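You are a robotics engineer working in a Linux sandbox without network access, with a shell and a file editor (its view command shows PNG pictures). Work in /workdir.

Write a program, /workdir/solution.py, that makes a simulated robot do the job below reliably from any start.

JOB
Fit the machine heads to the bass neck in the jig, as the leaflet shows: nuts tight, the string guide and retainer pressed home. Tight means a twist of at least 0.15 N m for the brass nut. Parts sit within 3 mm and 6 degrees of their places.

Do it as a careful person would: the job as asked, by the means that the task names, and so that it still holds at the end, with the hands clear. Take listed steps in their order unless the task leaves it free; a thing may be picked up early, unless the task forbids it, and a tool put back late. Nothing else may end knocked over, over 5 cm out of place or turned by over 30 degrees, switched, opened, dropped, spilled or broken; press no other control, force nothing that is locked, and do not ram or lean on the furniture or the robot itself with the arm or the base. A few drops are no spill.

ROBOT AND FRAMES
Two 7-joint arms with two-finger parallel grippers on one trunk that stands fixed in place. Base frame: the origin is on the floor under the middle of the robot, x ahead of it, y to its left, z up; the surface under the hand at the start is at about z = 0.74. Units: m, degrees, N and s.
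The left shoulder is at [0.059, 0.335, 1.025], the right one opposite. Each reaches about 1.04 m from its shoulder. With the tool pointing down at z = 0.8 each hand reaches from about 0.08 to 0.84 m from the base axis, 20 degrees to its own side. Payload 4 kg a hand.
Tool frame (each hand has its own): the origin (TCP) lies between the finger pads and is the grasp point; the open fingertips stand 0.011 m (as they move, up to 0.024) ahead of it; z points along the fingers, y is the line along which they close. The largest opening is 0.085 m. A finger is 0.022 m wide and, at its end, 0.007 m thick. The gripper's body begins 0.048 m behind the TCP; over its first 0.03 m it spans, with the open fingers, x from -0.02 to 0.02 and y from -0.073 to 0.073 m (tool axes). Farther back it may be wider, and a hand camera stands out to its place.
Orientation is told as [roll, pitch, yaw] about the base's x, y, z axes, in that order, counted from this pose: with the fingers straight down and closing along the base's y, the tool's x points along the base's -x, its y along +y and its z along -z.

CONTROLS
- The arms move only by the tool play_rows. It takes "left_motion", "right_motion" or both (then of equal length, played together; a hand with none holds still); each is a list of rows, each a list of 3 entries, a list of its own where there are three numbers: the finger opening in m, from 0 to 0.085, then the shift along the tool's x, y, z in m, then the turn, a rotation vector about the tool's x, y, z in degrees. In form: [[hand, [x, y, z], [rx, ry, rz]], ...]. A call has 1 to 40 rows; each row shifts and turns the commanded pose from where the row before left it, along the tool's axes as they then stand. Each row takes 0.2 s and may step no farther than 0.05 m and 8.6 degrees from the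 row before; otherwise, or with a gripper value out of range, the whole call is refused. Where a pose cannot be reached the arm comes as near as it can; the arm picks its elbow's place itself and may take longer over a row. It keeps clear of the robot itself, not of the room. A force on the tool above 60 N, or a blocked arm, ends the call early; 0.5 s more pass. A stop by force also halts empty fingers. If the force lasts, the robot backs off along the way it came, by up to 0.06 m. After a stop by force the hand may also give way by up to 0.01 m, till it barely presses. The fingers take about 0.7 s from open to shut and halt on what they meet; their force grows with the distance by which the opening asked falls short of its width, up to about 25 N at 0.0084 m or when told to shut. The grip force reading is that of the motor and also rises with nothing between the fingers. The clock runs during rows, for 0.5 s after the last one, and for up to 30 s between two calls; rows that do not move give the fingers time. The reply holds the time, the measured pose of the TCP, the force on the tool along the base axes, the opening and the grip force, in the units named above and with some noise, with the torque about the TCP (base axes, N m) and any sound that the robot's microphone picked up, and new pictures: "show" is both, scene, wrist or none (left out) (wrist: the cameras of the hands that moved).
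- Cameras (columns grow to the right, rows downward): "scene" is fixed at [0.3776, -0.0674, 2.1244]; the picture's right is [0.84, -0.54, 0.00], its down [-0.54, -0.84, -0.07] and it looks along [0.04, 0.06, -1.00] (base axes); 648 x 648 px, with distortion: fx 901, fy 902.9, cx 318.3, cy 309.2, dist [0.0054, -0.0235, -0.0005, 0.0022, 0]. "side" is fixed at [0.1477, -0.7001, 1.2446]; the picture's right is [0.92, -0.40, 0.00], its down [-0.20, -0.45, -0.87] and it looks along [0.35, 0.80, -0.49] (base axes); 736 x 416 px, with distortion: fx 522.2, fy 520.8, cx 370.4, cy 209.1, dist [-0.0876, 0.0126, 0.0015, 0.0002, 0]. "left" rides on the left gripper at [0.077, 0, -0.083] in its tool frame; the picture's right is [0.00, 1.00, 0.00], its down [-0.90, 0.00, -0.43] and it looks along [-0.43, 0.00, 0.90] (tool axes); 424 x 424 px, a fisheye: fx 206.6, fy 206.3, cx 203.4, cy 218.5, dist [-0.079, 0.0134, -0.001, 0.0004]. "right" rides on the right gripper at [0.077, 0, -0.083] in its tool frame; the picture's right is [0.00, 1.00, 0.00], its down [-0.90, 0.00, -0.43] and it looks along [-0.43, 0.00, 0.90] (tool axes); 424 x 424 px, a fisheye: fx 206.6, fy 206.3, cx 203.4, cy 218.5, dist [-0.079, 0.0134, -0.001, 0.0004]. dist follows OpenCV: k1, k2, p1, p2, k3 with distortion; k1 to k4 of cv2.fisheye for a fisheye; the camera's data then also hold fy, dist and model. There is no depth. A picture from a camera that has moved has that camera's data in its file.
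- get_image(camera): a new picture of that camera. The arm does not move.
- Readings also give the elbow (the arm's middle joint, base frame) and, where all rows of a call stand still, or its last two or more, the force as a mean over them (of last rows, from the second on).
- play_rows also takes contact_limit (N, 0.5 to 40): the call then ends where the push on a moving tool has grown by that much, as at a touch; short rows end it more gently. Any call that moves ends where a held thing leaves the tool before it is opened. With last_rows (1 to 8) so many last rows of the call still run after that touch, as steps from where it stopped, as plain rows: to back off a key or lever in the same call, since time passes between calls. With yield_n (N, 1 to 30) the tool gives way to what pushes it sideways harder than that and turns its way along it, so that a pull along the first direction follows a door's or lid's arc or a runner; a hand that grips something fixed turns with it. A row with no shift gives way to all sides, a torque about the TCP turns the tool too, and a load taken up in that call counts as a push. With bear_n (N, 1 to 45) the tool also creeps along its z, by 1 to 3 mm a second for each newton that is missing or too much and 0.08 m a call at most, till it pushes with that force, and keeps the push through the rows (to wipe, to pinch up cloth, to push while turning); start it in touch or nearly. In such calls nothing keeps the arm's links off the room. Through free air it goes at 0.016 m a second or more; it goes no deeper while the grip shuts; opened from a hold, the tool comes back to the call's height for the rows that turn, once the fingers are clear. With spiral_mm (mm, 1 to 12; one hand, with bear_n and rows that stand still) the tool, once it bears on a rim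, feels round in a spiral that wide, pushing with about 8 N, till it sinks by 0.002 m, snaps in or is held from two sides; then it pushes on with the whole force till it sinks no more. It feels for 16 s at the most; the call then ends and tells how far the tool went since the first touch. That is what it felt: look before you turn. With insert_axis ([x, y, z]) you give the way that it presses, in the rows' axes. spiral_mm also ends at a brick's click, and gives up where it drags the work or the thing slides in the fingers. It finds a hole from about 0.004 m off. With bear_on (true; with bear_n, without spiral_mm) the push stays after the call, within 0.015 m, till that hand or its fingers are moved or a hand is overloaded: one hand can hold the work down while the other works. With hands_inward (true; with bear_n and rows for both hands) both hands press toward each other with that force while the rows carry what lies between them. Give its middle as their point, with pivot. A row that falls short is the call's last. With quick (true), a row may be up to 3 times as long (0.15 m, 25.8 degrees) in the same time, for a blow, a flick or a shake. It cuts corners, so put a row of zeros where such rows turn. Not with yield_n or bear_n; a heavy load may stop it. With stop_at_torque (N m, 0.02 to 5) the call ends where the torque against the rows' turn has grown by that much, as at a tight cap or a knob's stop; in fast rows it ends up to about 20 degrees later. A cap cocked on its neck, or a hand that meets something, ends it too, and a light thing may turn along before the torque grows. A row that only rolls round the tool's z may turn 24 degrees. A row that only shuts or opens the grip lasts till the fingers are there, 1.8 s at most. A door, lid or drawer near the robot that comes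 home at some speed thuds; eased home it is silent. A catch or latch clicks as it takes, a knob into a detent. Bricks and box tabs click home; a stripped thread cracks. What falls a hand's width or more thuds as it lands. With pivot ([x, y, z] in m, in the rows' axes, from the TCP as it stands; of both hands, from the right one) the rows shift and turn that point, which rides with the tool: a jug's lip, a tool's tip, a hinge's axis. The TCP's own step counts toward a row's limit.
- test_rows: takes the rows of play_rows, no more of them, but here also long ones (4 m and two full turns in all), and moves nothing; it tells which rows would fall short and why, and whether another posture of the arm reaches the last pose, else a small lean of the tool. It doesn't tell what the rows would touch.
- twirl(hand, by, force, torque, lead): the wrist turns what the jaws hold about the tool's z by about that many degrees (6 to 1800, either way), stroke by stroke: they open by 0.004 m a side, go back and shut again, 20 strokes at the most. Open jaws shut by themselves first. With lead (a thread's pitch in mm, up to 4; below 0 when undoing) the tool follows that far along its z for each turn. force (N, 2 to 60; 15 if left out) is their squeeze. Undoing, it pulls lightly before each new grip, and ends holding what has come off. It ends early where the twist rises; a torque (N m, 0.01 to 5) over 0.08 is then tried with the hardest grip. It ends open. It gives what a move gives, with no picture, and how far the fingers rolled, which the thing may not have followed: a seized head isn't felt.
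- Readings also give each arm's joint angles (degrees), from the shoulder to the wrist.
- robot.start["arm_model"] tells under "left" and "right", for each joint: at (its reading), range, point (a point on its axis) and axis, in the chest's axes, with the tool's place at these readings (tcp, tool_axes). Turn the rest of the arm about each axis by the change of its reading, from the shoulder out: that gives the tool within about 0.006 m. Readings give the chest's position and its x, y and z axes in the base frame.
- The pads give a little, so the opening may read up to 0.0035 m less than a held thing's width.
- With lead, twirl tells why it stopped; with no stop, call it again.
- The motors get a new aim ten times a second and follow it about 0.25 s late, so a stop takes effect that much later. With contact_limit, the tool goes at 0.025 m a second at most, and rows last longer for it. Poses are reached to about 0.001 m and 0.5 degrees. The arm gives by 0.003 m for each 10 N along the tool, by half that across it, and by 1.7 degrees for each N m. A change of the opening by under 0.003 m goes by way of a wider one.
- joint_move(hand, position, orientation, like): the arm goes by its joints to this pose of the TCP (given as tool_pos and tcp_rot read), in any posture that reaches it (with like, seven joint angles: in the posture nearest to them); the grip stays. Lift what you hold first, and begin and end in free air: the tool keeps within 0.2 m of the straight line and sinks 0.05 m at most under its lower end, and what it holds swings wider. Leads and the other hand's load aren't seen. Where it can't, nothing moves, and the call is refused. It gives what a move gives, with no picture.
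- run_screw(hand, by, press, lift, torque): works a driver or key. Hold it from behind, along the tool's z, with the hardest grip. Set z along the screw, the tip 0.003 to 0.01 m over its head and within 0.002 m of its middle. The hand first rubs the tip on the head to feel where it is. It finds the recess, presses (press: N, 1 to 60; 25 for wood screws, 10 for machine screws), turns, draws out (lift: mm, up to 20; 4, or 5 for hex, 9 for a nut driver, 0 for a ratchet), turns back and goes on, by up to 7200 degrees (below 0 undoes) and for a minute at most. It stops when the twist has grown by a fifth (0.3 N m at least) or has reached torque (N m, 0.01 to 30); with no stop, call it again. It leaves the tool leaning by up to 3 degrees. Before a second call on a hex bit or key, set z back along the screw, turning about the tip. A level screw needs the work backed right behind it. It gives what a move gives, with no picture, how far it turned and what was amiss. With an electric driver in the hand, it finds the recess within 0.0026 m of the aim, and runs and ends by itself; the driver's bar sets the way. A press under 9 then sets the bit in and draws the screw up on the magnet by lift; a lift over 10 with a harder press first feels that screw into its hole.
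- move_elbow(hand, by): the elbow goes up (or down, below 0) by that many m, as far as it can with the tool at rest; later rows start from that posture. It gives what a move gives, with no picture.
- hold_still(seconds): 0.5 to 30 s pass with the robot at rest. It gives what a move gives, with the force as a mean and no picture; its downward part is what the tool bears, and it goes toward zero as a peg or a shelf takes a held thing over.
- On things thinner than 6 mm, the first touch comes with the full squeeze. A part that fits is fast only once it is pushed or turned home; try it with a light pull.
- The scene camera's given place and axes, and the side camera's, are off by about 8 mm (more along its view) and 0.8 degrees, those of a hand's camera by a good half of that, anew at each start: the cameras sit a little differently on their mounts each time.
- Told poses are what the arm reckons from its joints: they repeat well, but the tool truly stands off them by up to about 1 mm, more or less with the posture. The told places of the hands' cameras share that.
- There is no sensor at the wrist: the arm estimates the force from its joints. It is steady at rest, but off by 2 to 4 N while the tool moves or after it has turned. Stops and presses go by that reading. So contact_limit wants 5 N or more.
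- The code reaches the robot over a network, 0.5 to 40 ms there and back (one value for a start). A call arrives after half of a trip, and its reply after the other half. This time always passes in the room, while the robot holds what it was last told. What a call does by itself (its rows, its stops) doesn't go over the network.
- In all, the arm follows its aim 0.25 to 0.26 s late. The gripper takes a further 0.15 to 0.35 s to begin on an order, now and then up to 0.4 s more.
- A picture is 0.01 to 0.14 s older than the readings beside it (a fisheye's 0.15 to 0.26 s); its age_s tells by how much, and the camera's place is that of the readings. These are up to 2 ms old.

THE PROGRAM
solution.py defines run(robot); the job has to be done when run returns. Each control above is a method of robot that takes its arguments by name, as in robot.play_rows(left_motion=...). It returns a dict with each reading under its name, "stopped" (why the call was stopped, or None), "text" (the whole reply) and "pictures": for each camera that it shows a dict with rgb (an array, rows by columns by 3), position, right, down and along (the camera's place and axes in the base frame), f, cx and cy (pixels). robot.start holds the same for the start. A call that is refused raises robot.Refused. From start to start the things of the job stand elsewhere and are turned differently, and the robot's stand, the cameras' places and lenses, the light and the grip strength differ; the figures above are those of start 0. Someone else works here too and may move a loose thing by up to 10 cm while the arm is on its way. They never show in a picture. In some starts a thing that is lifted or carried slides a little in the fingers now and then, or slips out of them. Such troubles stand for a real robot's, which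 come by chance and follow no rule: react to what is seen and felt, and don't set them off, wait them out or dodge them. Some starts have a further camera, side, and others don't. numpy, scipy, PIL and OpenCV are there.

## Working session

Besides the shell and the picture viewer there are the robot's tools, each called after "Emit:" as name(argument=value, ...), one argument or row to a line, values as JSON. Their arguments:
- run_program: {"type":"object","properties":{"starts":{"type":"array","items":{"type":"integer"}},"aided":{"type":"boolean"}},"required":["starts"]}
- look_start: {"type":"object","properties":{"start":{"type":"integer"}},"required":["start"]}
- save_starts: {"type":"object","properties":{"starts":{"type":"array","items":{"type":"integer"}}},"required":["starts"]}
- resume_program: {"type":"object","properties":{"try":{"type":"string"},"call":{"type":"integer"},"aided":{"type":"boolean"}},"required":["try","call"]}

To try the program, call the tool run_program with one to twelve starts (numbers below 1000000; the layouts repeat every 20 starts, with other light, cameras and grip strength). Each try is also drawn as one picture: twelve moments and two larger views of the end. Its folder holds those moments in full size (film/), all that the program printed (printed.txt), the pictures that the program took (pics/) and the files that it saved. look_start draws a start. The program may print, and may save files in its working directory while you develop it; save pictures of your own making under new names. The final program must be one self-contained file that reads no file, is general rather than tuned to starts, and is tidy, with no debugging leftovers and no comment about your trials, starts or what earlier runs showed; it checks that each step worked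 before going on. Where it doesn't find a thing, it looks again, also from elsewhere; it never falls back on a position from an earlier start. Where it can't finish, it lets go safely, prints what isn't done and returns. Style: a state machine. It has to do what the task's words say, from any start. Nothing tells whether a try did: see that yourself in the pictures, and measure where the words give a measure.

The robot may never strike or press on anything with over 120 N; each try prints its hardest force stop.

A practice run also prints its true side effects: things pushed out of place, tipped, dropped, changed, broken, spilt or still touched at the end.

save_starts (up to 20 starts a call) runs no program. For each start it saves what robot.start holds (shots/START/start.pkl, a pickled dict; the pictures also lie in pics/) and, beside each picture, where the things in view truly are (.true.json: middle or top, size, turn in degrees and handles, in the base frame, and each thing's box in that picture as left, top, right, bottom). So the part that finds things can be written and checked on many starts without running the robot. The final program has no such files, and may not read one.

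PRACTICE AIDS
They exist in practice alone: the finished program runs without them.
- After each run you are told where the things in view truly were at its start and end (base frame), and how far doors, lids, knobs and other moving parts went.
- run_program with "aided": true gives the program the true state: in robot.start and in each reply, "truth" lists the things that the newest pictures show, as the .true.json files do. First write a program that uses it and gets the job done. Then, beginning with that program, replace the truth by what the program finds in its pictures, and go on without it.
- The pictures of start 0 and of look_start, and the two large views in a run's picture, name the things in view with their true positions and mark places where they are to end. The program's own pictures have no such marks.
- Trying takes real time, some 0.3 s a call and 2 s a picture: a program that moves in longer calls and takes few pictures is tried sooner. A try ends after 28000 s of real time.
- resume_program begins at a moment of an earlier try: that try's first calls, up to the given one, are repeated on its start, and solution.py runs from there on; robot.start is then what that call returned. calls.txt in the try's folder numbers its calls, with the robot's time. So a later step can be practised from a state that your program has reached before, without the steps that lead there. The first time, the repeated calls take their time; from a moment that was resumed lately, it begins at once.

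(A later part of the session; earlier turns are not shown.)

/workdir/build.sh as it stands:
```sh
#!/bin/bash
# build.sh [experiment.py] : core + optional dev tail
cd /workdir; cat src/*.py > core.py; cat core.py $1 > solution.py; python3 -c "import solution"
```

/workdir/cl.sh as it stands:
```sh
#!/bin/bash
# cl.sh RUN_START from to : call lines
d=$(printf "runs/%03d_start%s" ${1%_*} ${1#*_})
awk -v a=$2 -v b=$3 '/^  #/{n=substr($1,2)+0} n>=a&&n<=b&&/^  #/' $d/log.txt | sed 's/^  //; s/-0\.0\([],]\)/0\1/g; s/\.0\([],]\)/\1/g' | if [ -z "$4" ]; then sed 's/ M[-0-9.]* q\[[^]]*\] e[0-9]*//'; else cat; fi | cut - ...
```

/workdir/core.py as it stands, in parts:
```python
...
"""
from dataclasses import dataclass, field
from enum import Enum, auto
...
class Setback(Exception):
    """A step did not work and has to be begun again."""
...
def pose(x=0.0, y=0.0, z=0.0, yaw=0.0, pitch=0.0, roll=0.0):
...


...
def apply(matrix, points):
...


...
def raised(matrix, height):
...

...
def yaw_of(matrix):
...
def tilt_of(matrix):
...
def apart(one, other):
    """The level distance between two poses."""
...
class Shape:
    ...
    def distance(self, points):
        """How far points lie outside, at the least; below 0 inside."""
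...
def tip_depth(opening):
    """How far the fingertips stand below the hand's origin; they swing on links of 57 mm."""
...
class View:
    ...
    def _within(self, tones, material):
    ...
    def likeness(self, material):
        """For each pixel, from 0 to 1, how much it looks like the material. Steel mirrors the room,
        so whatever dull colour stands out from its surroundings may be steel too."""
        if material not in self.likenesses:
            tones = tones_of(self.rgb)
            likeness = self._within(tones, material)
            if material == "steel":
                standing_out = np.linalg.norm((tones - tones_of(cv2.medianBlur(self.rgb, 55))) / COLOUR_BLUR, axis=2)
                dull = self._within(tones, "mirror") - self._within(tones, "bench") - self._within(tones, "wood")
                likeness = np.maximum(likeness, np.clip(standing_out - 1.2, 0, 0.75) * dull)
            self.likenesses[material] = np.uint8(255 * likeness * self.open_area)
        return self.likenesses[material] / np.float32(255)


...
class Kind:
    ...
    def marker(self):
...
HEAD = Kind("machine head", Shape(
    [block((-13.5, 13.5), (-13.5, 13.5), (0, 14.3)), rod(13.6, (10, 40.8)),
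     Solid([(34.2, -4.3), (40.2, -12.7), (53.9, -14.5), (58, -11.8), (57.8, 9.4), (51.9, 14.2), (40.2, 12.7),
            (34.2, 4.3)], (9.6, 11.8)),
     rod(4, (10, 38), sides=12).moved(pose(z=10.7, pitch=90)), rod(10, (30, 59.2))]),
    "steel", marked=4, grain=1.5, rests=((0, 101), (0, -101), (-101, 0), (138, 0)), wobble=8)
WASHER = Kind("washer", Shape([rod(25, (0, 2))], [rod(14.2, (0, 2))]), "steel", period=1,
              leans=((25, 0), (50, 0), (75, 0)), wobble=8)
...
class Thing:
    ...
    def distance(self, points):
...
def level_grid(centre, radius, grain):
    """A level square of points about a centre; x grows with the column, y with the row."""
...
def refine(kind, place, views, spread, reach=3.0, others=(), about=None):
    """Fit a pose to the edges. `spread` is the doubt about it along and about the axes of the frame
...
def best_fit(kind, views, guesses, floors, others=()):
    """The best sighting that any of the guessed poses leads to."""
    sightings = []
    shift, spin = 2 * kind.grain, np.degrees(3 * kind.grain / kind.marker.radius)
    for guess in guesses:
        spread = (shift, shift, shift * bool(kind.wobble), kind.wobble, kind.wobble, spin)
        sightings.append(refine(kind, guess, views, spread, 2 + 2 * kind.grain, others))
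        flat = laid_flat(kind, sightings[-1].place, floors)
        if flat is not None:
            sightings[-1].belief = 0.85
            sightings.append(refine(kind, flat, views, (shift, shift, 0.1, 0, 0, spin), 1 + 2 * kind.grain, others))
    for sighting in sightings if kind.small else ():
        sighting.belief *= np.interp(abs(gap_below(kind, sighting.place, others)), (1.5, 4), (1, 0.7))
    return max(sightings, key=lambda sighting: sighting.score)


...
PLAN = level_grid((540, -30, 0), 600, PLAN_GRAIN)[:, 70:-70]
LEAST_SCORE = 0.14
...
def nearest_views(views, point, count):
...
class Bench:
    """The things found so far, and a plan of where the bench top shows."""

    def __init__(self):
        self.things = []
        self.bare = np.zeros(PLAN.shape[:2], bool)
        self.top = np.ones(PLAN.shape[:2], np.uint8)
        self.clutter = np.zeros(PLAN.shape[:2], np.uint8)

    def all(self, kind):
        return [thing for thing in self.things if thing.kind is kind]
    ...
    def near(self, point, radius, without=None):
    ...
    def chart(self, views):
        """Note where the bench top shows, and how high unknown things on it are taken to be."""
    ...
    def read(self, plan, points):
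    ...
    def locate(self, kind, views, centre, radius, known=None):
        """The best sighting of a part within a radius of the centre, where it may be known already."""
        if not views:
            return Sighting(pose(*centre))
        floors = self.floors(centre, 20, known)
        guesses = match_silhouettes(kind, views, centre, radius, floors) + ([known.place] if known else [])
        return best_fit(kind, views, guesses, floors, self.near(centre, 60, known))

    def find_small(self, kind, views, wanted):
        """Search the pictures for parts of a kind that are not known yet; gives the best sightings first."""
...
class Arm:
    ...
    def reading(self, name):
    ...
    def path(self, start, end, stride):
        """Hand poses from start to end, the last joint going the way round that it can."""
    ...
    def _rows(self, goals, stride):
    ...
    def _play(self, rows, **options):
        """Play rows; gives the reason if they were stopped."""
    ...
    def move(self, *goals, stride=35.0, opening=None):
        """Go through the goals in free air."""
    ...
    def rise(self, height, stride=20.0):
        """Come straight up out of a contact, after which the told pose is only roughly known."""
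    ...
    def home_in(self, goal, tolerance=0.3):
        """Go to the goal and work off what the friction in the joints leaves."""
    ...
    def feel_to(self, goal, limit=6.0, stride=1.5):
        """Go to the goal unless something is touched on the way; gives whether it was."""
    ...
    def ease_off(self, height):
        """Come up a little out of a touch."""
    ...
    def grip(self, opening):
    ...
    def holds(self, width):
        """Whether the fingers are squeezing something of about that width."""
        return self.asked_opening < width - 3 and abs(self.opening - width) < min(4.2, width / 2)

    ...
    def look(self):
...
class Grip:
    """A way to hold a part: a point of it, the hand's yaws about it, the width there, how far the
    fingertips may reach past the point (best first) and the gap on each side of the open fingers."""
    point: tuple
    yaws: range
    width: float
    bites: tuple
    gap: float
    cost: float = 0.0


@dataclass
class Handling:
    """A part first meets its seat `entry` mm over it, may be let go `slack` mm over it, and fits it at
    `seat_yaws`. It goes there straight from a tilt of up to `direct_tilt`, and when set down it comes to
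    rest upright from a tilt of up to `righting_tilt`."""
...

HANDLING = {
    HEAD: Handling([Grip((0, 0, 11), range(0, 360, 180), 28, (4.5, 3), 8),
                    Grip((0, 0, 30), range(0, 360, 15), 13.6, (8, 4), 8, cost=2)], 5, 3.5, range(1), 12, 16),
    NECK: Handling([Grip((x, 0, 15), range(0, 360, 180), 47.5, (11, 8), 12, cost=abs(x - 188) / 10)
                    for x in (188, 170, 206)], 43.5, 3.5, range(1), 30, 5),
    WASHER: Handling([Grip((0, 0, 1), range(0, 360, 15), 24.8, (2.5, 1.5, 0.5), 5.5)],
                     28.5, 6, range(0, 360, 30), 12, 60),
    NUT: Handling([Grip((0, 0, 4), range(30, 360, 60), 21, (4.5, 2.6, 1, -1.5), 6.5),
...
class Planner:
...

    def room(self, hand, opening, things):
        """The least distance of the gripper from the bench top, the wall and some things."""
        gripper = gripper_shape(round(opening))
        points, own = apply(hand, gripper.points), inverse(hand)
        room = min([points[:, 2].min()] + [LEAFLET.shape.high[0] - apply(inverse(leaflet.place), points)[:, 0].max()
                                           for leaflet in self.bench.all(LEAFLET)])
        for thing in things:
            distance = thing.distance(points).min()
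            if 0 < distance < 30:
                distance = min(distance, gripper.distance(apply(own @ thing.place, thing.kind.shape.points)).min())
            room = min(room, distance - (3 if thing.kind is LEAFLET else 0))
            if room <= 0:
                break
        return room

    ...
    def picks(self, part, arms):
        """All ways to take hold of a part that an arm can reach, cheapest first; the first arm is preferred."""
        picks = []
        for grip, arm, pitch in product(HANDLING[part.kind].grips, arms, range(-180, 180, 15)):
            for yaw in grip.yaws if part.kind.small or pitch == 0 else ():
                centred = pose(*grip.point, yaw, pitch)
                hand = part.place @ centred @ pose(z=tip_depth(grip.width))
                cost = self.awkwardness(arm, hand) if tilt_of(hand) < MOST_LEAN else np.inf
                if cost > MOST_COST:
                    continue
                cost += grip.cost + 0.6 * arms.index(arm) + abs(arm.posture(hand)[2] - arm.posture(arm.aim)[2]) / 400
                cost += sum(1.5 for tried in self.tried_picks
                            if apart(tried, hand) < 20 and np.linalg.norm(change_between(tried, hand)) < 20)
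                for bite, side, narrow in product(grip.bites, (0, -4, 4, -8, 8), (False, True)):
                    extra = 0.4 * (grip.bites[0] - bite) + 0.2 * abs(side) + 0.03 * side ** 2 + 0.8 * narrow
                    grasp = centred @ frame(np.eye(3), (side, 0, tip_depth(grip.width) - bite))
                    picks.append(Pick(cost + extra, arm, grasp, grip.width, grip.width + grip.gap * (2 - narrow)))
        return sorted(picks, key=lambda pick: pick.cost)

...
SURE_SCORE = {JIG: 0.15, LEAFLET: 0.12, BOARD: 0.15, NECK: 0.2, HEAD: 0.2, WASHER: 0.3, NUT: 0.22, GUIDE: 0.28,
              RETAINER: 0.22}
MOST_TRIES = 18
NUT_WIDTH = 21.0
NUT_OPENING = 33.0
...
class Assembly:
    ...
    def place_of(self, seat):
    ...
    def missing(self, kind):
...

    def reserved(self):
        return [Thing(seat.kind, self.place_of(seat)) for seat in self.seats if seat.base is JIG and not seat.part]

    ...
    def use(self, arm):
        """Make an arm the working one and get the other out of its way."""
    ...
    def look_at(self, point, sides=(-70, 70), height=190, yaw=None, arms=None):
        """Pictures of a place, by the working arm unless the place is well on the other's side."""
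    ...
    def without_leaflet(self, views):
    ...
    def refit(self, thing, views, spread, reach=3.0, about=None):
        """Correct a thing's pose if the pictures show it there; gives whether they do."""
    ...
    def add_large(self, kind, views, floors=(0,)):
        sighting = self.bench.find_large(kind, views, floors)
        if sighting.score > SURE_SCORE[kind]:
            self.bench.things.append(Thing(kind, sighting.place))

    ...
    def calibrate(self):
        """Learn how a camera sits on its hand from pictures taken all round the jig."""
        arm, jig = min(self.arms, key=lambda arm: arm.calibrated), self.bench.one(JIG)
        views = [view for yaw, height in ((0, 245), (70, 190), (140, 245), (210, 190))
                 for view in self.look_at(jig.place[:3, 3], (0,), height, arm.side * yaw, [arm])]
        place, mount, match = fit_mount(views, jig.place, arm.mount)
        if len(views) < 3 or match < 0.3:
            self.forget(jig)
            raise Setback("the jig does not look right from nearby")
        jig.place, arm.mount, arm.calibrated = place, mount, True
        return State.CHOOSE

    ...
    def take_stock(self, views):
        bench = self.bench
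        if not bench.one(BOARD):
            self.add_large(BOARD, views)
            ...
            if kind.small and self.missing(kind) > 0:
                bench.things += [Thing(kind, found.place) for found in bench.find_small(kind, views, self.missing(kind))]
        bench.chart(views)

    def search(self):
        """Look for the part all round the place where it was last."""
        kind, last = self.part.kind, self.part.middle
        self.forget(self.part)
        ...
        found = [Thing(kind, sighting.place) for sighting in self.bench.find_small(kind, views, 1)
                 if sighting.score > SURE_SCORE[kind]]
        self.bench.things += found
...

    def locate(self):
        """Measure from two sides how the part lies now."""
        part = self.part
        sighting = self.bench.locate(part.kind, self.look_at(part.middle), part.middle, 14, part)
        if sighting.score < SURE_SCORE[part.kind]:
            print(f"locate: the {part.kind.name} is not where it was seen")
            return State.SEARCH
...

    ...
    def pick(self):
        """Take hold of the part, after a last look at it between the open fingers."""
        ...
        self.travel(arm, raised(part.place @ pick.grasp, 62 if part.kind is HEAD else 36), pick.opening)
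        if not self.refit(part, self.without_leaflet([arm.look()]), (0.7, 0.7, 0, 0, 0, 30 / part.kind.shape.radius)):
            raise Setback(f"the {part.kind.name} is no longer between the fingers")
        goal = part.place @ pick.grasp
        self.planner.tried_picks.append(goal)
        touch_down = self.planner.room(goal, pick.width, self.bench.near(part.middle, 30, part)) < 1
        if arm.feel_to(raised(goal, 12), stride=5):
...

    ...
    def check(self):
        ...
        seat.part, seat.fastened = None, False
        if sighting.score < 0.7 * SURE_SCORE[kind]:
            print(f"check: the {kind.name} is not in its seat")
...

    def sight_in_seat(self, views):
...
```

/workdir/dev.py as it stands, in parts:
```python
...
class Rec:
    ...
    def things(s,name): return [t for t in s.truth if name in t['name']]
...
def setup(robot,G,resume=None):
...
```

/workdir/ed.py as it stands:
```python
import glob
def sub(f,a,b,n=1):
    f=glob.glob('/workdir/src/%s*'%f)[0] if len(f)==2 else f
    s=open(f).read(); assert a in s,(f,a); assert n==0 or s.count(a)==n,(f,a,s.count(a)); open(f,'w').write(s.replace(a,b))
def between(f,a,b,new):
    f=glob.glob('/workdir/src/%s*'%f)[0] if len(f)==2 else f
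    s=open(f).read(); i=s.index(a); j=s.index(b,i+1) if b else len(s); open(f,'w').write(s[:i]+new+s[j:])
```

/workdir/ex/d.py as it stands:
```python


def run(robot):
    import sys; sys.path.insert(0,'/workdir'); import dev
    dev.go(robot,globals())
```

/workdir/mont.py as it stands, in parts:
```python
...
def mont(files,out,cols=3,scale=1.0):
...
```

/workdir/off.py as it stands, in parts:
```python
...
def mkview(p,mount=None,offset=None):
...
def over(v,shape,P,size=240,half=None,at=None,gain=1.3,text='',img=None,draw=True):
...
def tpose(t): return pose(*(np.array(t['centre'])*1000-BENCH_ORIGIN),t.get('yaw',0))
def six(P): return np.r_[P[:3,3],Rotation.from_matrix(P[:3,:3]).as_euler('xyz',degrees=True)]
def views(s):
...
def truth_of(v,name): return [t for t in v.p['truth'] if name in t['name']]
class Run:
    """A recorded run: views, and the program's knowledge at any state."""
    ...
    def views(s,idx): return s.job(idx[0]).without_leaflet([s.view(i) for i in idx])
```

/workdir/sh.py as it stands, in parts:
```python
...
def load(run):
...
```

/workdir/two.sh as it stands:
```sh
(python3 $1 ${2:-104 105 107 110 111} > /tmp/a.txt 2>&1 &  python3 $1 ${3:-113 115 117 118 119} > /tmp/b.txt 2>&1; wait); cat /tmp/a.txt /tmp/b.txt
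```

```bash
cd /workdir && ./cl.sh 17_101 1 110 | grep "grip\|feel" | cut -c1-110 | sed -n 1,28p; python3 - <<'EOF'
import sys; sys.path.insert(0,'/workdir')
from off import *
P=load('17_101'); ims=[]
for i in (0,1,2,3,4,6,8,10):
    v=mkview(P[i]); t=min(truth_of(v,'washer'),key=lambda t:apart(tpose(t),v.hand)); print(i,t['centre'],t['size'],t['yaw'],[ (x['centre'],x['size']) for x in truth_of(v,'board')])
    ims.append(over(v,WASHER.shape,tpose(t)@pose(z=-1),300,70,(0,0,0),1.5,text=i))
mont(ims,'v/a.png',4,1)
EOF
```

```text
#4 752s r feel_to [13, 6] p[651.9,-258,33.3] r[0,-0.2,-90] w33.3/0 F[0,0,1] TOUCH
#6 754s r grip [2] p[652.5,-257.9,33.4] r[0,-0.1,-90.1] w27.5/0 F[1,0,4]
#7 755s r grip [2] p[652.2,-257.8,33.7] r[-0.1,-0.1,-90.1] w23.7/1 F[-1,0,4]
#16 768s r grip [2] p[615.1,-262,47.5] r[-0.1,0,-89.9] w33.3/0 F[0,0,-1]
#20 773s r feel_to [13, 6] p[613.7,-268,33.2] r[-0.1,0,-89.9] w33.3/0 F[1,0,0] TOUCH
#22 777s r grip [2] p[615.3,-267.9,33.7] r[0,0.1,-89.8] w27.5/3 F[0,0,7]
#23 778s r grip [2] p[614.9,-267.8,34.8] r[0.3,0,-89.9] w23.0/2 F[-2,-1,9]
#32 790s r grip [2] p[615.2,-262.1,48] r[-0.1,-0.2,-90] w32.3/0 F[1,0,-1]
#36 796s r feel_to [13, 6] p[614.4,-267.6,33.4] r[0,0.3,-90] w32.6/0 F[-1,0,0] TOUCH
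#38 798s r grip [2] p[615.3,-267.4,33.9] r[0.1,0.1,-90.1] w26.9/0 F[0,0,3]
#39 799s r grip [2] p[614.9,-267.2,35.1] r[0.3,0.1,-90.1] w23.0/1 F[-1,0,4]
#48 812s r grip [2] p[615.3,-261.8,47.8] r[0,0,-90.2] w33.3/0 F[-1,-1,-1]
#52 817s r feel_to [13, 6] p[614.3,-268.6,33.3] r[0,0,-89.7] w32.6/0 F[0,0,1] TOUCH
#54 820s r grip [2] p[615.7,-268.9,33.6] r[0.3,0,-89.7] w26.9/1 F[-1,0,8]
#55 821s r grip [2] p[615.6,-268.3,35.1] r[0,0.1,-89.7] w22.1/3 F[-4,-1,11]
#57 824s r grip [2] p[614,-268.2,36] r[-0.1,0.1,-89.7] w32.6/0 F[-1,0,-2]
#61 829s r feel_to [13, 6] p[614.4,-268.3,33.3] r[-0.1,0.1,-90.2] w32.6/0 F[0,0,1] TOUCH
#63 832s r grip [2] p[615.3,-268.1,33.8] r[0.1,0,-90.2] w26.9/0 F[2,0,4]
#64 833s r grip [2] p[615.1,-268.1,35.6] r[0.1,0,-90.2] w21.1/2 F[1,0,5]
#73 846s r grip [2] p[615.1,-262.5,47.9] r[-0.1,0,-89.7] w32.6/0 F[1,0,0]
#77 851s r feel_to [13, 6] p[613.9,-266.4,33.2] r[0,0,-90.2] w32.6/0 F[-1,0,0] TOUCH
#79 855s r grip [2] p[615,-266.6,33.8] r[0.3,0,-90.3] w27.2/1 F[-1,0,8]
#80 856s r grip [2] p[615.6,-266.3,35.3] r[0.2,0.1,-90.3] w21.1/3 F[-2,0,10]
#82 859s r grip [2] p[613.9,-267.2,36] r[0,0.1,-90.3] w33.6/0 F[0,-1,-1]
#86 864s r feel_to [13, 6] p[614.7,-268.4,33.2] r[0,0.1,-89.8] w33.3/0 F[0,0,1] TOUCH
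#88 867s r grip [2] p[615.5,-268.2,33.5] r[0.2,0,-89.8] w29.4/2 F[0,2,5]
#89 868s r grip [2] p[615.1,-268.2,35.3] r[0.1,0,-89.8] w21.1/2 F[-1,0,6]
#98 880s r grip [2] p[615.5,-262.3,48.8] r[-0.2,0,-90] w32.6/0 F[1,0,0]
0 [0.652, -0.258, 0.751] [0.025, 0.024, 0.002] 88.0 [([0.624, -0.301, 0.748], [0.28, 0.08, 0.017])]
1 [0.614, -0.268, 0.751] [0.025, 0.024, 0.002] 108.0 [([0.628, -0.3, 0.748], [0.28, 0.08, 0.017])]
2 [0.614, -0.268, 0.751] [0.025, 0.024, 0.002] 108.0 [([0.628, -0.3, 0.748], [0.28, 0.08, 0.017])]
3 [0.614, -0.268, 0.751] [0.025, 0.024, 0.002] 108.0 [([0.628, -0.3, 0.748], [0.28, 0.08, 0.017])]
4 [0.614, -0.268, 0.751] [0.025, 0.024, 0.002] 108.0 [([0.628, -0.3, 0.748], [0.28, 0.08, 0.017])]
6 [0.615, -0.268, 0.751] [0.025, 0.024, 0.002] 107.0 [([0.629, -0.3, 0.748], [0.28, 0.08, 0.017])]
8 [0.614, -0.267, 0.751] [0.025, 0.024, 0.002] 108.0 [([0.632, -0.3, 0.748], [0.28, 0.08, 0.017])]
10 [0.615, -0.268, 0.751] [0.025, 0.024, 0.002] 108.0 [([0.633, -0.3, 0.748], [0.28, 0.08, 0.017])]
```

View /workdir/v/a.png

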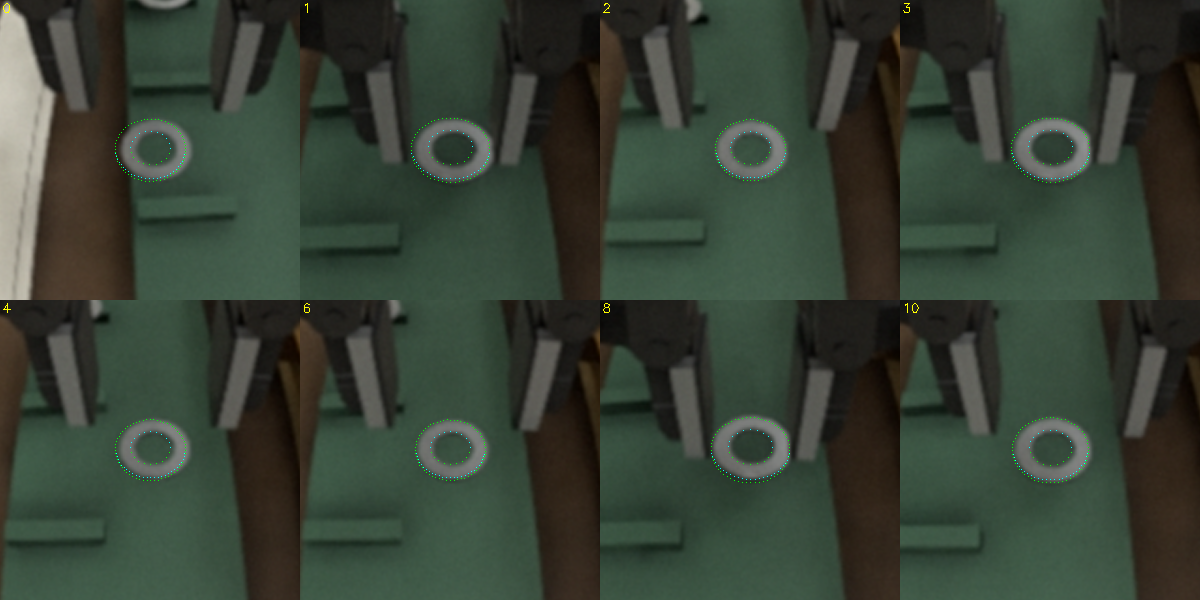

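```bash
cd /workdir && cat > ex/w.py <<'EOF'


def run(robot):
    import sys; sys.path.insert(0,'/workdir'); import dev
    job,R=dev.setup(robot,globals())
    arm=job.use(job.arm)
    def where(near):
        arm.look(); t=min([t for t in R.things('washer')],key=lambda t:np.linalg.norm(np.array(t['centre'][:2])*1000-near)); return np.array(t['centre'])*1000-[0,0,740],t['tilt'],t['yaw']
    g=pose(637,-179,36.5,4); arm.move(raised(g,80),opening=36); arm.home_in(raised(g,10)); arm.move(g,stride=3); arm.grip(18); print('rib',arm.opening); arm.move(raised(g,80))
    p=np.array([520,150,1.]); arm.move(pose(520,150,110,0),pose(520,150,26,0)); arm.grip(33); arm.rise(30)
    def hand(p,pitch,w,roll=0):
        return pose(p[0],p[1],0,-90 if pitch else 0,pitch,roll)@pose(-11*np.sign(pitch),0,tip_depth(w))
    trials=[(0,'push'),(0,'drag'),(0,22),(0,16)]+[(pi,a) for pi in(10,30,45,60,68) for a in(22.5,20,16)]
    for k,(pitch,ask) in enumerate(trials):
        s=''; t0=R.last['clock']
        try:
            p,tilt,yaw=where(p[:2])
            if np.linalg.norm(p[:2]-(520,150))>70: break
            w=8 if ask=='drag' else 33
            g=hand(p,pitch,w)
            arm.move(raised(g,25),stride=10,opening=w); arm.home_in(raised(g,6),0.6)
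            arm.feel_to(raised(g,-10),stride=1.5); z0=arm.hand[2,3]
            if ask in('push','drag'):
                arm.ease_off(-1)
                for i in range(5): arm._play(arm._rows([pose(0,3)@arm.aim],1)); arm.aim=pose(0,3)@arm.aim; s+=' %.1f'%(arm.hand[2,3]-g[2,3])
                arm.rise(20); s+=' moved %s'%(where(p[:2])[0]-p)
            else:
                arm.grip(27); z1=arm.hand[2,3]; arm.grip(ask); t0=R.last['clock']
                s='t%d y%d touch%.1f rise%.1f F%.0f w%.1f/%.1f'%(tilt,yaw,z0-g[2,3],arm.hand[2,3]-z1,arm.reading('contact_force')[2],arm.opening,float(arm.reading('gripper_force')))
                arm.rise(5,2); s+=' %.1f'%arm.opening
                if arm.opening>ask+0.4:
                    h=raised(g,8)
                    for gg in (pose(10)@h,pose(-10)@h,pose(10)@h,h): arm.move(gg,stride=20); s+=' %.1f'%arm.opening
                q,t2,_=where(arm.hand[:2,3]); s+=' HELD t%d'%t2 if q[2]>p[2]+3 else ' none'
                if q[2]>p[2]+3: arm.move(raised(g,2))
        except Setback as e: s+=' LOST %.1fs'%(R.last['clock']-t0)
        print(k,pitch,ask,s); arm.grip(33); arm.rise(20)
EOF
./build.sh ex/w.py
```

```text
(no output)
```

Emit:
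run_program(
  starts=[101],
  aided=true,
)

```text
start 101: the program ran to its end; ended at 320 s after 279 calls; force stops 0; side effects: none; picture: runs/018_start101/film.png
truly, at the start (base frame, m): machine head middle [0.367, 0.158, 0.77], turned -68.0 degrees; machine head middle [0.388, 0.065, 0.77], turned -179.0 degrees; machine head middle [0.764, 0.156, 0.77], turned 86.0 degrees; machine head middle [0.615, 0.094, 0.77], turned -45.0 degrees; bass neck middle [0.376, -0.239, 0.774], turned -92.0 degrees; washer middle [0.637, -0.179, 0.758], turned -86.0 degrees; washer middle [0.641, -0.233, 0.758], turned -86.0 degrees; washer middle [0.644, -0.287, 0.758], turned -86.0 degrees; washer middle [0.648, -0.341, 0.758], turned -86.0 degrees; brass nut middle [0.478, -0.285, 0.744], turned 150.0 degrees; brass nut middle [0.452, -0.21, 0.744], turned -15.0 degrees; brass nut middle [0.709, -0.445, 0.744], turned -60.0 degrees; brass nut middle [0.539, -0.444, 0.744], turned -35.0 degrees; white string guide middle [0.547, 0.273, 0.745], turned 98.0 degrees; black string retainer middle [0.588, -0.126, 0.75], turned 82.0 degrees; green parts board middle [0.624, -0.301, 0.748], turned -86.0 degrees
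truly, at the end (base frame, m): machine head middle [0.367, 0.158, 0.77], turned -68.0 degrees; machine head middle [0.388, 0.065, 0.77], turned -179.0 degrees; machine head middle [0.764, 0.156, 0.77], turned 86.0 degrees; machine head middle [0.615, 0.094, 0.77], turned -45.0 degrees; bass neck middle [0.376, -0.239, 0.774], turned -92.0 degrees; washer middle [0.518, 0.177, 0.741], turned -90.0 degrees; washer middle [0.641, -0.233, 0.758], turned -86.0 degrees; washer middle [0.644, -0.287, 0.758], turned -86.0 degrees; washer middle [0.648, -0.341, 0.758], turned -86.0 degrees; brass nut middle [0.478, -0.285, 0.744], turned 150.0 degrees; brass nut middle [0.452, -0.21, 0.744], turned -15.0 degrees; brass nut middle [0.709, -0.445, 0.744], turned -60.0 degrees; brass nut middle [0.539, -0.444, 0.744], turned -35.0 degrees; white string guide middle [0.547, 0.273, 0.745], turned 98.0 degrees; black string retainer middle [0.588, -0.126, 0.75], turned 82.0 degrees; red patch plug middle [0.51, 0.312, 0.747], turned -90.0 degrees
```

```bash
cd /workdir; grep SAY runs/018_start101/log.txt | cut -c5-160
```

```text
rib 25.0
0 0 push  0.2 0.2 0.2 0.1 0.2 moved [ 0. 11.  0.]
1 0 drag  1.5 1.4 1.5 1.7 1.4 moved [ 0. 11.  0.]
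2 0 22 t0 y-91 touch0.3 rise1.7 F3 w21.1/0.7 22.1 none
3 0 16 t0 y-91 touch0.1 rise2.1 F4 w15.7/0.7 15.7 none
4 10 22.5 t0 y-91 touch0.2 rise0.1 F2 w23.7/4.2 23.7 23.7 23.7 23.7 23.7 HELD t0
5 10 20 t0 y-91 touch0.1 rise0.5 F2 w23.0/8.3 23.0 23.0 23.0 23.0 23.0 HELD t0
6 10 16 t0 y-91 touch0.1 rise0.8 F2 w23.0/22.7 23.0 23.0 23.0 23.0 23.0 HELD t0
7 30 22.5 t0 y-90 touch0.2 rise0.2 F2 w23.7/0.7 23.7 23.7 23.7 23.7 23.7 HELD t0
8 30 20 t0 y-90 touch-0.0 rise0.2 F2 w23.7/8.7 23.7 23.7 23.7 23.7 23.7 HELD t0
9 30 16 t0 y-90 touch0.2 rise0.2 F2 w23.7/22.9 23.7 23.7 23.7 23.7 23.7 HELD t1
10 45 22.5 t0 y-90 touch0.1 rise0.1 F3 w23.7/2.8 23.7 23.7 23.7 23.7 23.7 HELD t0
11 45 20 t0 y-91 touch-0.0 rise0.2 F2 w23.7/9.5 23.7 23.7 23.7 23.7 23.7 HELD t0
12 45 16 t0 y-90 touch-0.0 rise0.2 F2 w23.7/22.7 23.7 23.7 23.7 23.7 23.7 HELD t0
13 60 22.5 t0 y-90 touch-0.1 rise0.1 F1 w23.7/3.5 23.7 23.7 23.7 23.7 23.7 HELD t0
14 60 20 t0 y-89 touch-0.2 rise0.1 F0 w23.7/11.3 23.7 23.7 23.7 23.7 23.7 HELD t0
15 60 16 t0 y-90 touch-0.2 rise0.1 F2 w23.7/25.4 23.7 23.7 23.7 23.7 23.7 HELD t0
16 68 22.5 t0 y-90 touch4.4 rise-0.5 F3 w22.7/0.0 22.7 none
17 68 20 t0 y-90 touch4.4 rise0.1 F2 w19.5/0.1 19.5 none
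18 68 16 t0 y-90 touch4.1 rise0.0 F2 w15.7/0.2 15.7 none
```

```bash
cd /workdir && cat > /tmp/e.py <<'EOF'
from ed import *
sub('20','''self._within(tones, "bench") - self._within(tones, "wood")''','''self._within(tones, "bench") - self._within(tones, "wood") / 2''')
sub('10','from dataclasses import dataclass, field','from dataclasses import dataclass')
# grips
sub('60','''    """A way to hold a part: a point of it, the hand's yaws about it, the width there, how far the
    fingertips may reach past the point (best first) and the gap on each side of the open fingers."""''',
'''    """A way to hold a part: a point of it, the hand's yaws about it, the width there, how far the
    fingertips may reach past the point (best first) and the gap on each side of the open fingers.
    The point may lie `sides` off the middle of the pads."""''')
sub('60','''    cost: float = 0.0


@dataclass
class Handling''','''    cost: float = 0.0
    sides: tuple = (0, -4, 4, -8, 8)
    pitches: tuple = tuple(range(-180, 180, 15))


@dataclass
class Handling''')
sub('60','''HANDLING = {
''','''# The fingertips are rounded and would ride over a washer that lies flat; their corners do not.
CORNER_PINCH = Grip((0, 0, 1), range(0, 360, 15), 24, (0.7,), 5.5, cost=-3, sides=(-10.5, 10.5),
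                    pitches=(25, -25, 35, -35, 50, -50))
HANDLING = {
''')
sub('60','''47.5, (11, 8), 12, cost=abs(x - 188) / 10)''','''47.5, (11, 8), 12, abs(x - 188) / 10, pitches=(0,))''')
sub('60','''[Grip((0, 0, 1), range(0, 360, 15), 24.8, (2.5, 1.5, 0.5), 5.5)],
                     28.5, 6,''','''[Grip((0, 0, 1), range(0, 360, 15), 24.8, (5, 3.5), 5.5), CORNER_PINCH],
                     28.5, 7.5,''')
sub('60','''        for grip, arm, pitch in product(HANDLING[part.kind].grips, arms, range(-180, 180, 15)):
            for yaw in grip.yaws if part.kind.small or pitch == 0 else ():
''','''        for grip, arm in product(HANDLING[part.kind].grips, arms):
            for yaw, pitch in product(grip.yaws, grip.pitches):
''')
sub('60','product(grip.bites, (0, -4, 4, -8, 8), (False, True))','product(grip.bites, grip.sides, (False, True))')
# belief
sub('35','''            sightings.append(refine(kind, flat, views, (shift, shift, 0.1, 0, 0, spin), 1 + 2 * kind.grain, others))
''','''            sightings.append(refine(kind, flat, views, (shift, shift, 0.1, 0, 0, spin), 1 + 2 * kind.grain, others))
        elif all(other.distance(apply(sightings[-1].place, kind.shape.points)).min() > 4 for other in others):
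            sightings[-1].belief = 0.7
''')
sub('35','''"""The best sighting that any of the guessed poses leads to."""''','''"""The best sighting that any of the guessed poses leads to. Poses that lean on nothing, float or
    sink into something are believed less."""''')
# calibration
sub('70','''        views = [view for yaw, height in ((0, 245), (70, 190), (140, 245), (210, 190))
                 for view in self.look_at(jig.place[:3, 3], (0,), height, arm.side * yaw, [arm])]''',
'''        views = [view for yaw, side, height in ((0, 90, 240), (100, 65, 190), (200, 70, 220))
                 for view in self.look_at(jig.place[:3, 3], (-side, side), height, arm.side * yaw, [arm])]''')
EOF
python3 - < /tmp/e.py && ./build.sh ex/d.py && cat > /tmp/q.py <<'EOF'
import sys; sys.path.insert(0,'/workdir')
from off import *
for r in ('15_100','15_101'):
    A=Run(r)
    for S in A.S:
        if S['state']=='check' and S['seat']>=4:
            i=S['pic']; vs=A.views([i,i+1]); j=A.job(i+2); o=''
            for seat in j.seats[5:9]:
                j.seat=seat; j.part=seat.part; P=j.place_of(seat); j.bench.things=[t for t in j.bench.things if t.kind is not WASHER]
                f=j.sight_in_seat(vs); full=any(apart(tpose(t),P)<5 for v in vs for t in truth_of(v,'washer'))
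                o+=' %s%.2f=%.2f*%.2f z%.0f'%('F' if full else 'e',f.score,f.contrast,f.match,f.place[2,3])
            j.seat=j.seats[9]; f=j.sight_in_seat(vs); o+=' | nut %.2f'%f.score
            j.seat=j.seats[13]; f=j.sight_in_seat(vs); o+=' guide %.2f'%f.score
            j.seat=j.seats[14]; f=j.sight_in_seat(vs); o+=' ret %.2f'%f.score
            print(r,i,o)
EOF
python3 /tmp/q.py
```

```text
15_100 91  e0.03=0.17*0.22 z53 e0.02=0.13*0.24 z53 e0.05=0.24*0.28 z53 e0.02=0.09*0.24 z53 | nut 0.00 guide 0.00 ret 0.00
15_100 97  F0.43=0.51*0.85 z43 e0.01=0.06*0.24 z43 e0.03=0.17*0.23 z53 e-0.00=-0.00*0.16 z43 | nut -0.00 guide 0.02 ret 0.00
15_100 161  F0.33=0.42*0.79 z43 F0.41=0.49*0.82 z43 e0.02=0.09*0.25 z53 e0.01=0.07*0.23 z53 | nut 0.00 guide 0.00 ret 0.00
15_100 167  F0.43=0.52*0.83 z43 F0.37=0.47*0.79 z43 F0.41=0.49*0.83 z43 e0.00=0.01*0.21 z43 | nut 0.00 guide 0.00 ret 0.00
15_101 92  e0.02=0.13*0.20 z52 e0.01=0.12*0.14 z52 e0.05=0.27*0.27 z54 e0.02=0.12*0.22 z52 | nut 0.00 guide 0.00 ret 0.00
15_101 98  F0.18=0.37*0.48 z43 e0.01=0.05*0.20 z53 e0.02=0.18*0.18 z53 e0.01=0.04*0.21 z43 | nut 0.00 guide 0.00 ret 0.00
15_101 123  F0.19=0.44*0.56 z46 e0.01=0.06*0.20 z53 e0.02=0.16*0.21 z53 e-0.00=-0.01*0.17 z50 | nut 0.00 guide 0.00 ret 0.00
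```

```bash
cd /workdir && cat > /tmp/e.py <<'EOF'
from ed import *
sub('60','cost=-3, sides','cost=2, sides')
sub('60','''                    extra = 0.4 * (grip.bites[0] - bite) + 0.2 * abs(side) + 0.03 * side ** 2 + 0.8 * narrow
''','''                    off_centre = abs(side) - abs(grip.sides[0])
                    extra = 0.4 * (grip.bites[0] - bite) + 0.2 * off_centre + 0.03 * off_centre ** 2 + 0.8 * narrow
''')
sub('50','''return self.asked_opening < width - 3 and abs(self.opening - width) < min(4.2, width / 2)''',
'''return self.asked_opening + 2.5 < self.opening < width + 4.2''')
sub('70','''        if sighting.score < 0.7 * SURE_SCORE[kind]:''','''        if sighting.score < SEATED_SCORE:''')
sub('70','''MOST_TRIES = 18
''','''SEATED_SCORE = 0.11
MOST_TRIES = 18
''')
sub('70','''        sighting = self.bench.locate(part.kind, self.look_at(part.middle), part.middle, 14, part)
        if sighting.score < SURE_SCORE[part.kind]:
''','''        views = self.look_at(part.middle)
        sighting = self.bench.locate(part.kind, views, part.middle, 14, part)
        if part.kind.small and sighting.score > LEAST_SCORE and (
                self.planner.tried_before(part) or tilt_of(sighting.place) > 5 or not self.is_sure(part.kind, sighting)):
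            views += self.look_at(part.middle, yaw=yaw_of(self.arm.aim) + 90 * self.arm.side)
            sighting = self.bench.locate(part.kind, views, part.middle, 14, part)
        if not self.is_sure(part.kind, sighting):
''')
sub('70','''        """Measure from two sides how the part lies now."""''','''        """Measure how the part lies now: from two sides, and from two more if it is a hard case."""''')
sub('70','''                 if sighting.score > SURE_SCORE[kind]]''','''                 if self.is_sure(kind, sighting)]''')
sub('70','''    def reserved(self):''','''    def is_sure(self, kind, sighting):
        """Whether a sighting is good enough to act on; each fruitless survey lowers the bar."""
        return sighting.score > SURE_SCORE[kind] * 0.87 ** self.surveys[1:].count(kind)

    def reserved(self):''')
sub('70','''        if sighting.score > SURE_SCORE[kind]:
            self.bench.things''','''        if self.is_sure(kind, sighting):
            self.bench.things''')
sub('70','''        if not self.refit(part, self.without_leaflet([arm.look()]), (0.7, 0.7, 0, 0, 0, 30 / part.kind.shape.radius)):
            raise Setback(f"the {part.kind.name} is no longer between the fingers")
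        goal = part.place @ pick.grasp
        self.planner.tried_picks.append(goal)
''','''        seen = self.refit(part, self.without_leaflet([arm.look()]), (0.7, 0.7, 0, 0, 0, 30 / part.kind.shape.radius))
        goal, confirmed = part.place @ pick.grasp, seen or self.planner.tried_before(part)
        self.planner.tried_picks.append(goal)
        if not confirmed:
            raise Setback(f"the {part.kind.name} is no longer between the fingers")
''')
sub('60','''    def room(self, hand''','''    def tried_before(self, part):
        """Whether a hand has already come for the part where it lies now."""
        return any(part.distance(apply(hand, [(0, 0, -20)]))[0] < 8 for hand in self.tried_picks)

    def room(self, hand''')
# decoys
sub('40','''        self.clutter = np.zeros(PLAN.shape[:2], np.uint8)
''','''        self.clutter = np.zeros(PLAN.shape[:2], np.uint8)
        self.foreign = {}
''')
sub('40','''    """The things found so far, and a plan of where the bench top shows."""''','''    """The things found so far, and a plan of where the bench top shows. `foreign` keeps, for each kind,
    the plan of the clutter from when all parts of that kind were accounted for."""''')
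sub('40','''        return best_fit(kind, views, guesses, floors, self.near(centre, 60, known))
''','''        sighting = best_fit(kind, views, guesses, floors, self.near(centre, 60, known))
        if kind in self.foreign:
            spots = level_grid(apply(sighting.place, kind.marker.middle), 6, 3)
            sighting.belief *= np.interp(np.mean(self.read(self.foreign[kind], spots) > 0), (0, 0.5), (1, 0.6))
        return sighting
''')
sub('70','''bench.find_small(kind, views, self.missing(kind))]
        bench.chart(views)
''','''bench.find_small(kind, views, self.missing(kind))]
        bench.chart(views)
        for kind in HANDLING:
            if not self.missing(kind):
                bench.foreign.setdefault(kind, bench.clutter)
''')
EOF
python3 - < /tmp/e.py && ./build.sh ex/d.py && time sh two.sh t7.py | cut -c1-260
```

```text
104  mach 0.38 0.33 0.32 0.32 41s  wash 0.70 0.68 0.63 0.61 6s  nut 0.60 0.50 0.42 0.28 5s  guid 0.46 4s  reta 0.32 0.16(e957 t63/0) 9s
    close r 0.44 n 0.64 n 0.46 n 0.52 w 0.69 n 0.58 h 0.37 h 0.32 h 0.30 h 0.28 g 0.55
105  mach 0.37 0.36 0.34 0.26 32s  wash 0.54 0.40 0.38 0.38 0.20(e497 t50/0) 5s  nut 0.55 0.46 0.44 0.41 5s  guid 0.47 4s  reta 0.26 10s
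    close r 0.38 n 0.59 n 0.67 n 0.52 w 0.68 n 0.63 h 0.35 h 0.36 h 0.34 h 0.33 g 0.61
107  mach 0.33 0.31 0.30 0.28 38s  wash 0.57 0.49 0.48 0.46 5s  nut 0.49(e3 t0/0) 0.38 0.34(e3 t57/34) 0.28 4s  guid 0.37 3s  reta 0.18 0.16(e780 t63/0) 9s
    close r 0.37 n 0.43 n 0.48 n 0.37(e[-2  0  1] t59/34) w 0.67 n 0.36(e[ 0  0 -2] t56/54) h 0.34 h 0.38 h 0.34 h 0.29 g 0.60
110  mach 0.35 0.32 0.31 0.28 33s  wash 0.63 0.61 0.59 0.56 0.19(e538 t50/0) 3s  nut 0.47 0.37 0.35(e2 t34/30) 0.31 4s  guid 0.49 4s  reta 0.35 0.17(e905 t63/0) 9s
    close r 0.52 n 0.66 n 0.61 n 0.44 n 0.61 w 0.72 h 0.33 h 0.33 h 0.33 h 0.13(e[-2 -2  0] t0/0) g 0.16(e[15 11  0] t0/0)
111  mach 0.35 0.32 0.31 40s  wash 0.62 0.61 0.59 0.57 0.16(e241 t84/0) 6s  nut 0.64 0.44 0.39 0.32 5s  guid 0.65 5s  reta 0.36 12s
    close r 0.44 n 0.60 n 0.47 n 0.61 n 0.59 w 0.63 h 0.32 h 0.34 h 0.39 h 0.37 g 0.64
113  mach 0.33 0.33 0.27 0.26 35s  wash 0.44 0.42 0.34 0.34 0.16(e497 t50/0) 5s  nut 0.58(e3 t0/0) 0.54 0.41 0.19 5s  guid 0.30 4s  reta 0.23 9s
    close r 0.36 n 0.51 n 0.51 w 0.38(e[ 2 -1  0] t0/0) n 0.56 n 0.62 h 0.37 h 0.32 h 0.33 h 0.31 g 0.59
115  mach 0.40 0.38 0.34 0.31 33s  wash 0.71 0.70 0.66 0.55 0.18(e557 t50/0) 4s  nut 0.59 0.51 0.44 0.43 4s  guid 0.25 5s  reta 0.35 0.17(e847 t63/0) 10s
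    close r 0.40 n 0.61 n 0.57 w 0.68 n 0.59 n 0.58 h 0.38 h 0.37 h 0.33 h 0.31 g 0.53
117  mach 0.33 0.32 0.31 0.25 33s  wash 0.60 0.56 0.52 0.47 3s  nut 0.45 0.41 0.40 0.30 4s  guid 0.35 3s  reta 0.40 8s
    close r 0.46 n 0.64 n 0.55 n 0.50(e[ 2 -1  0] t0/0) w 0.71 n 0.44 h 0.31 h 0.26 h 0.31 h 0.24 g 0.65
118  mach 0.31 0.31 0.26 0.26 34s  wash 0.55 0.50 0.48 0.45 4s  nut 0.40(e1 t59/53) 0.31 0.16(e8 t90/0) 0.14(e9 t90/0) 3s  guid 0.40 3s  reta 0.28 0.17(e700 t90/0) 8s
    close r 0.46 n 0.59(e[0 2 0] t0/0) n 0.56 n 0.43 n 0.57(e[1 2 0] t0/0) h 0.32 w 0.71(e[0 2 0] t0/0) h 0.32 h 0.28 h 0.31 g 0.68
119  mach 0.40 0.37 0.32 0.26 29s  wash 0.54 0.51 0.51 0.51 0.20(e497 t50/0) 5s  nut 0.53 0.47 0.40 0.39 5s  guid 0.48 5s  reta 0.38 0.15(e589 t63/0) 11s
    close r 0.54 n 0.59 n 0.43 n 0.53 w 0.73 n 0.52 h 0.34 h 0.32 h 0.40 h 0.33 g 0.63
real	6m27.123s
user	11m59.945s
sys	0m12.568s
```

```bash
cd /workdir && cat > /tmp/q.py <<'EOF'
import sys; sys.path.insert(0,'/workdir')
from t3 import *
ims=[]
V,J=views(111); B=Bench(); c=np.array([578,191,20.]); vs=nearest_views([v for v in V if v.tag in('survey','calib','over')],c,3)
f=B.locate(HEAD,vs,c,25); print(six(f.place),f.score,[[t['centre'] for t in truth_of(v,'machine') if apart(tpose(t),f.place)<120] for v in vs])
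ims+=[over(v,HEAD.shape,f.place,220) for v in vs]
V,J=views(110); vs=[v for v in V if v.tag=='head 541 155']
f=B.locate(HEAD,vs,np.array([541,155,20.]),25); print(six(f.place),f.score,f.contrast,[[t['centre'] for t in truth_of(v,'machine') if apart(tpose(t),f.place)<120] for v in vs])
ims+=[over(v,HEAD.shape,f.place,220) for v in vs]
mont(ims,'v/a.png',5,1)
EOF
python3 /tmp/q.py
```

```text
[ 578.48  191.84    0.     -0.     -0.   -179.53] 0.3377932196735914 [[[0.557, 0.192, 0.77]], [[0.557, 0.192, 0.77]], [[0.557, 0.192, 0.77]]]
[550.39 135.1   -0.    -0.     0.   114.23] 0.32652229727070886 0.7226067781448364 [[[0.541, 0.155, 0.77]], [[0.541, 0.155, 0.77]]]
```

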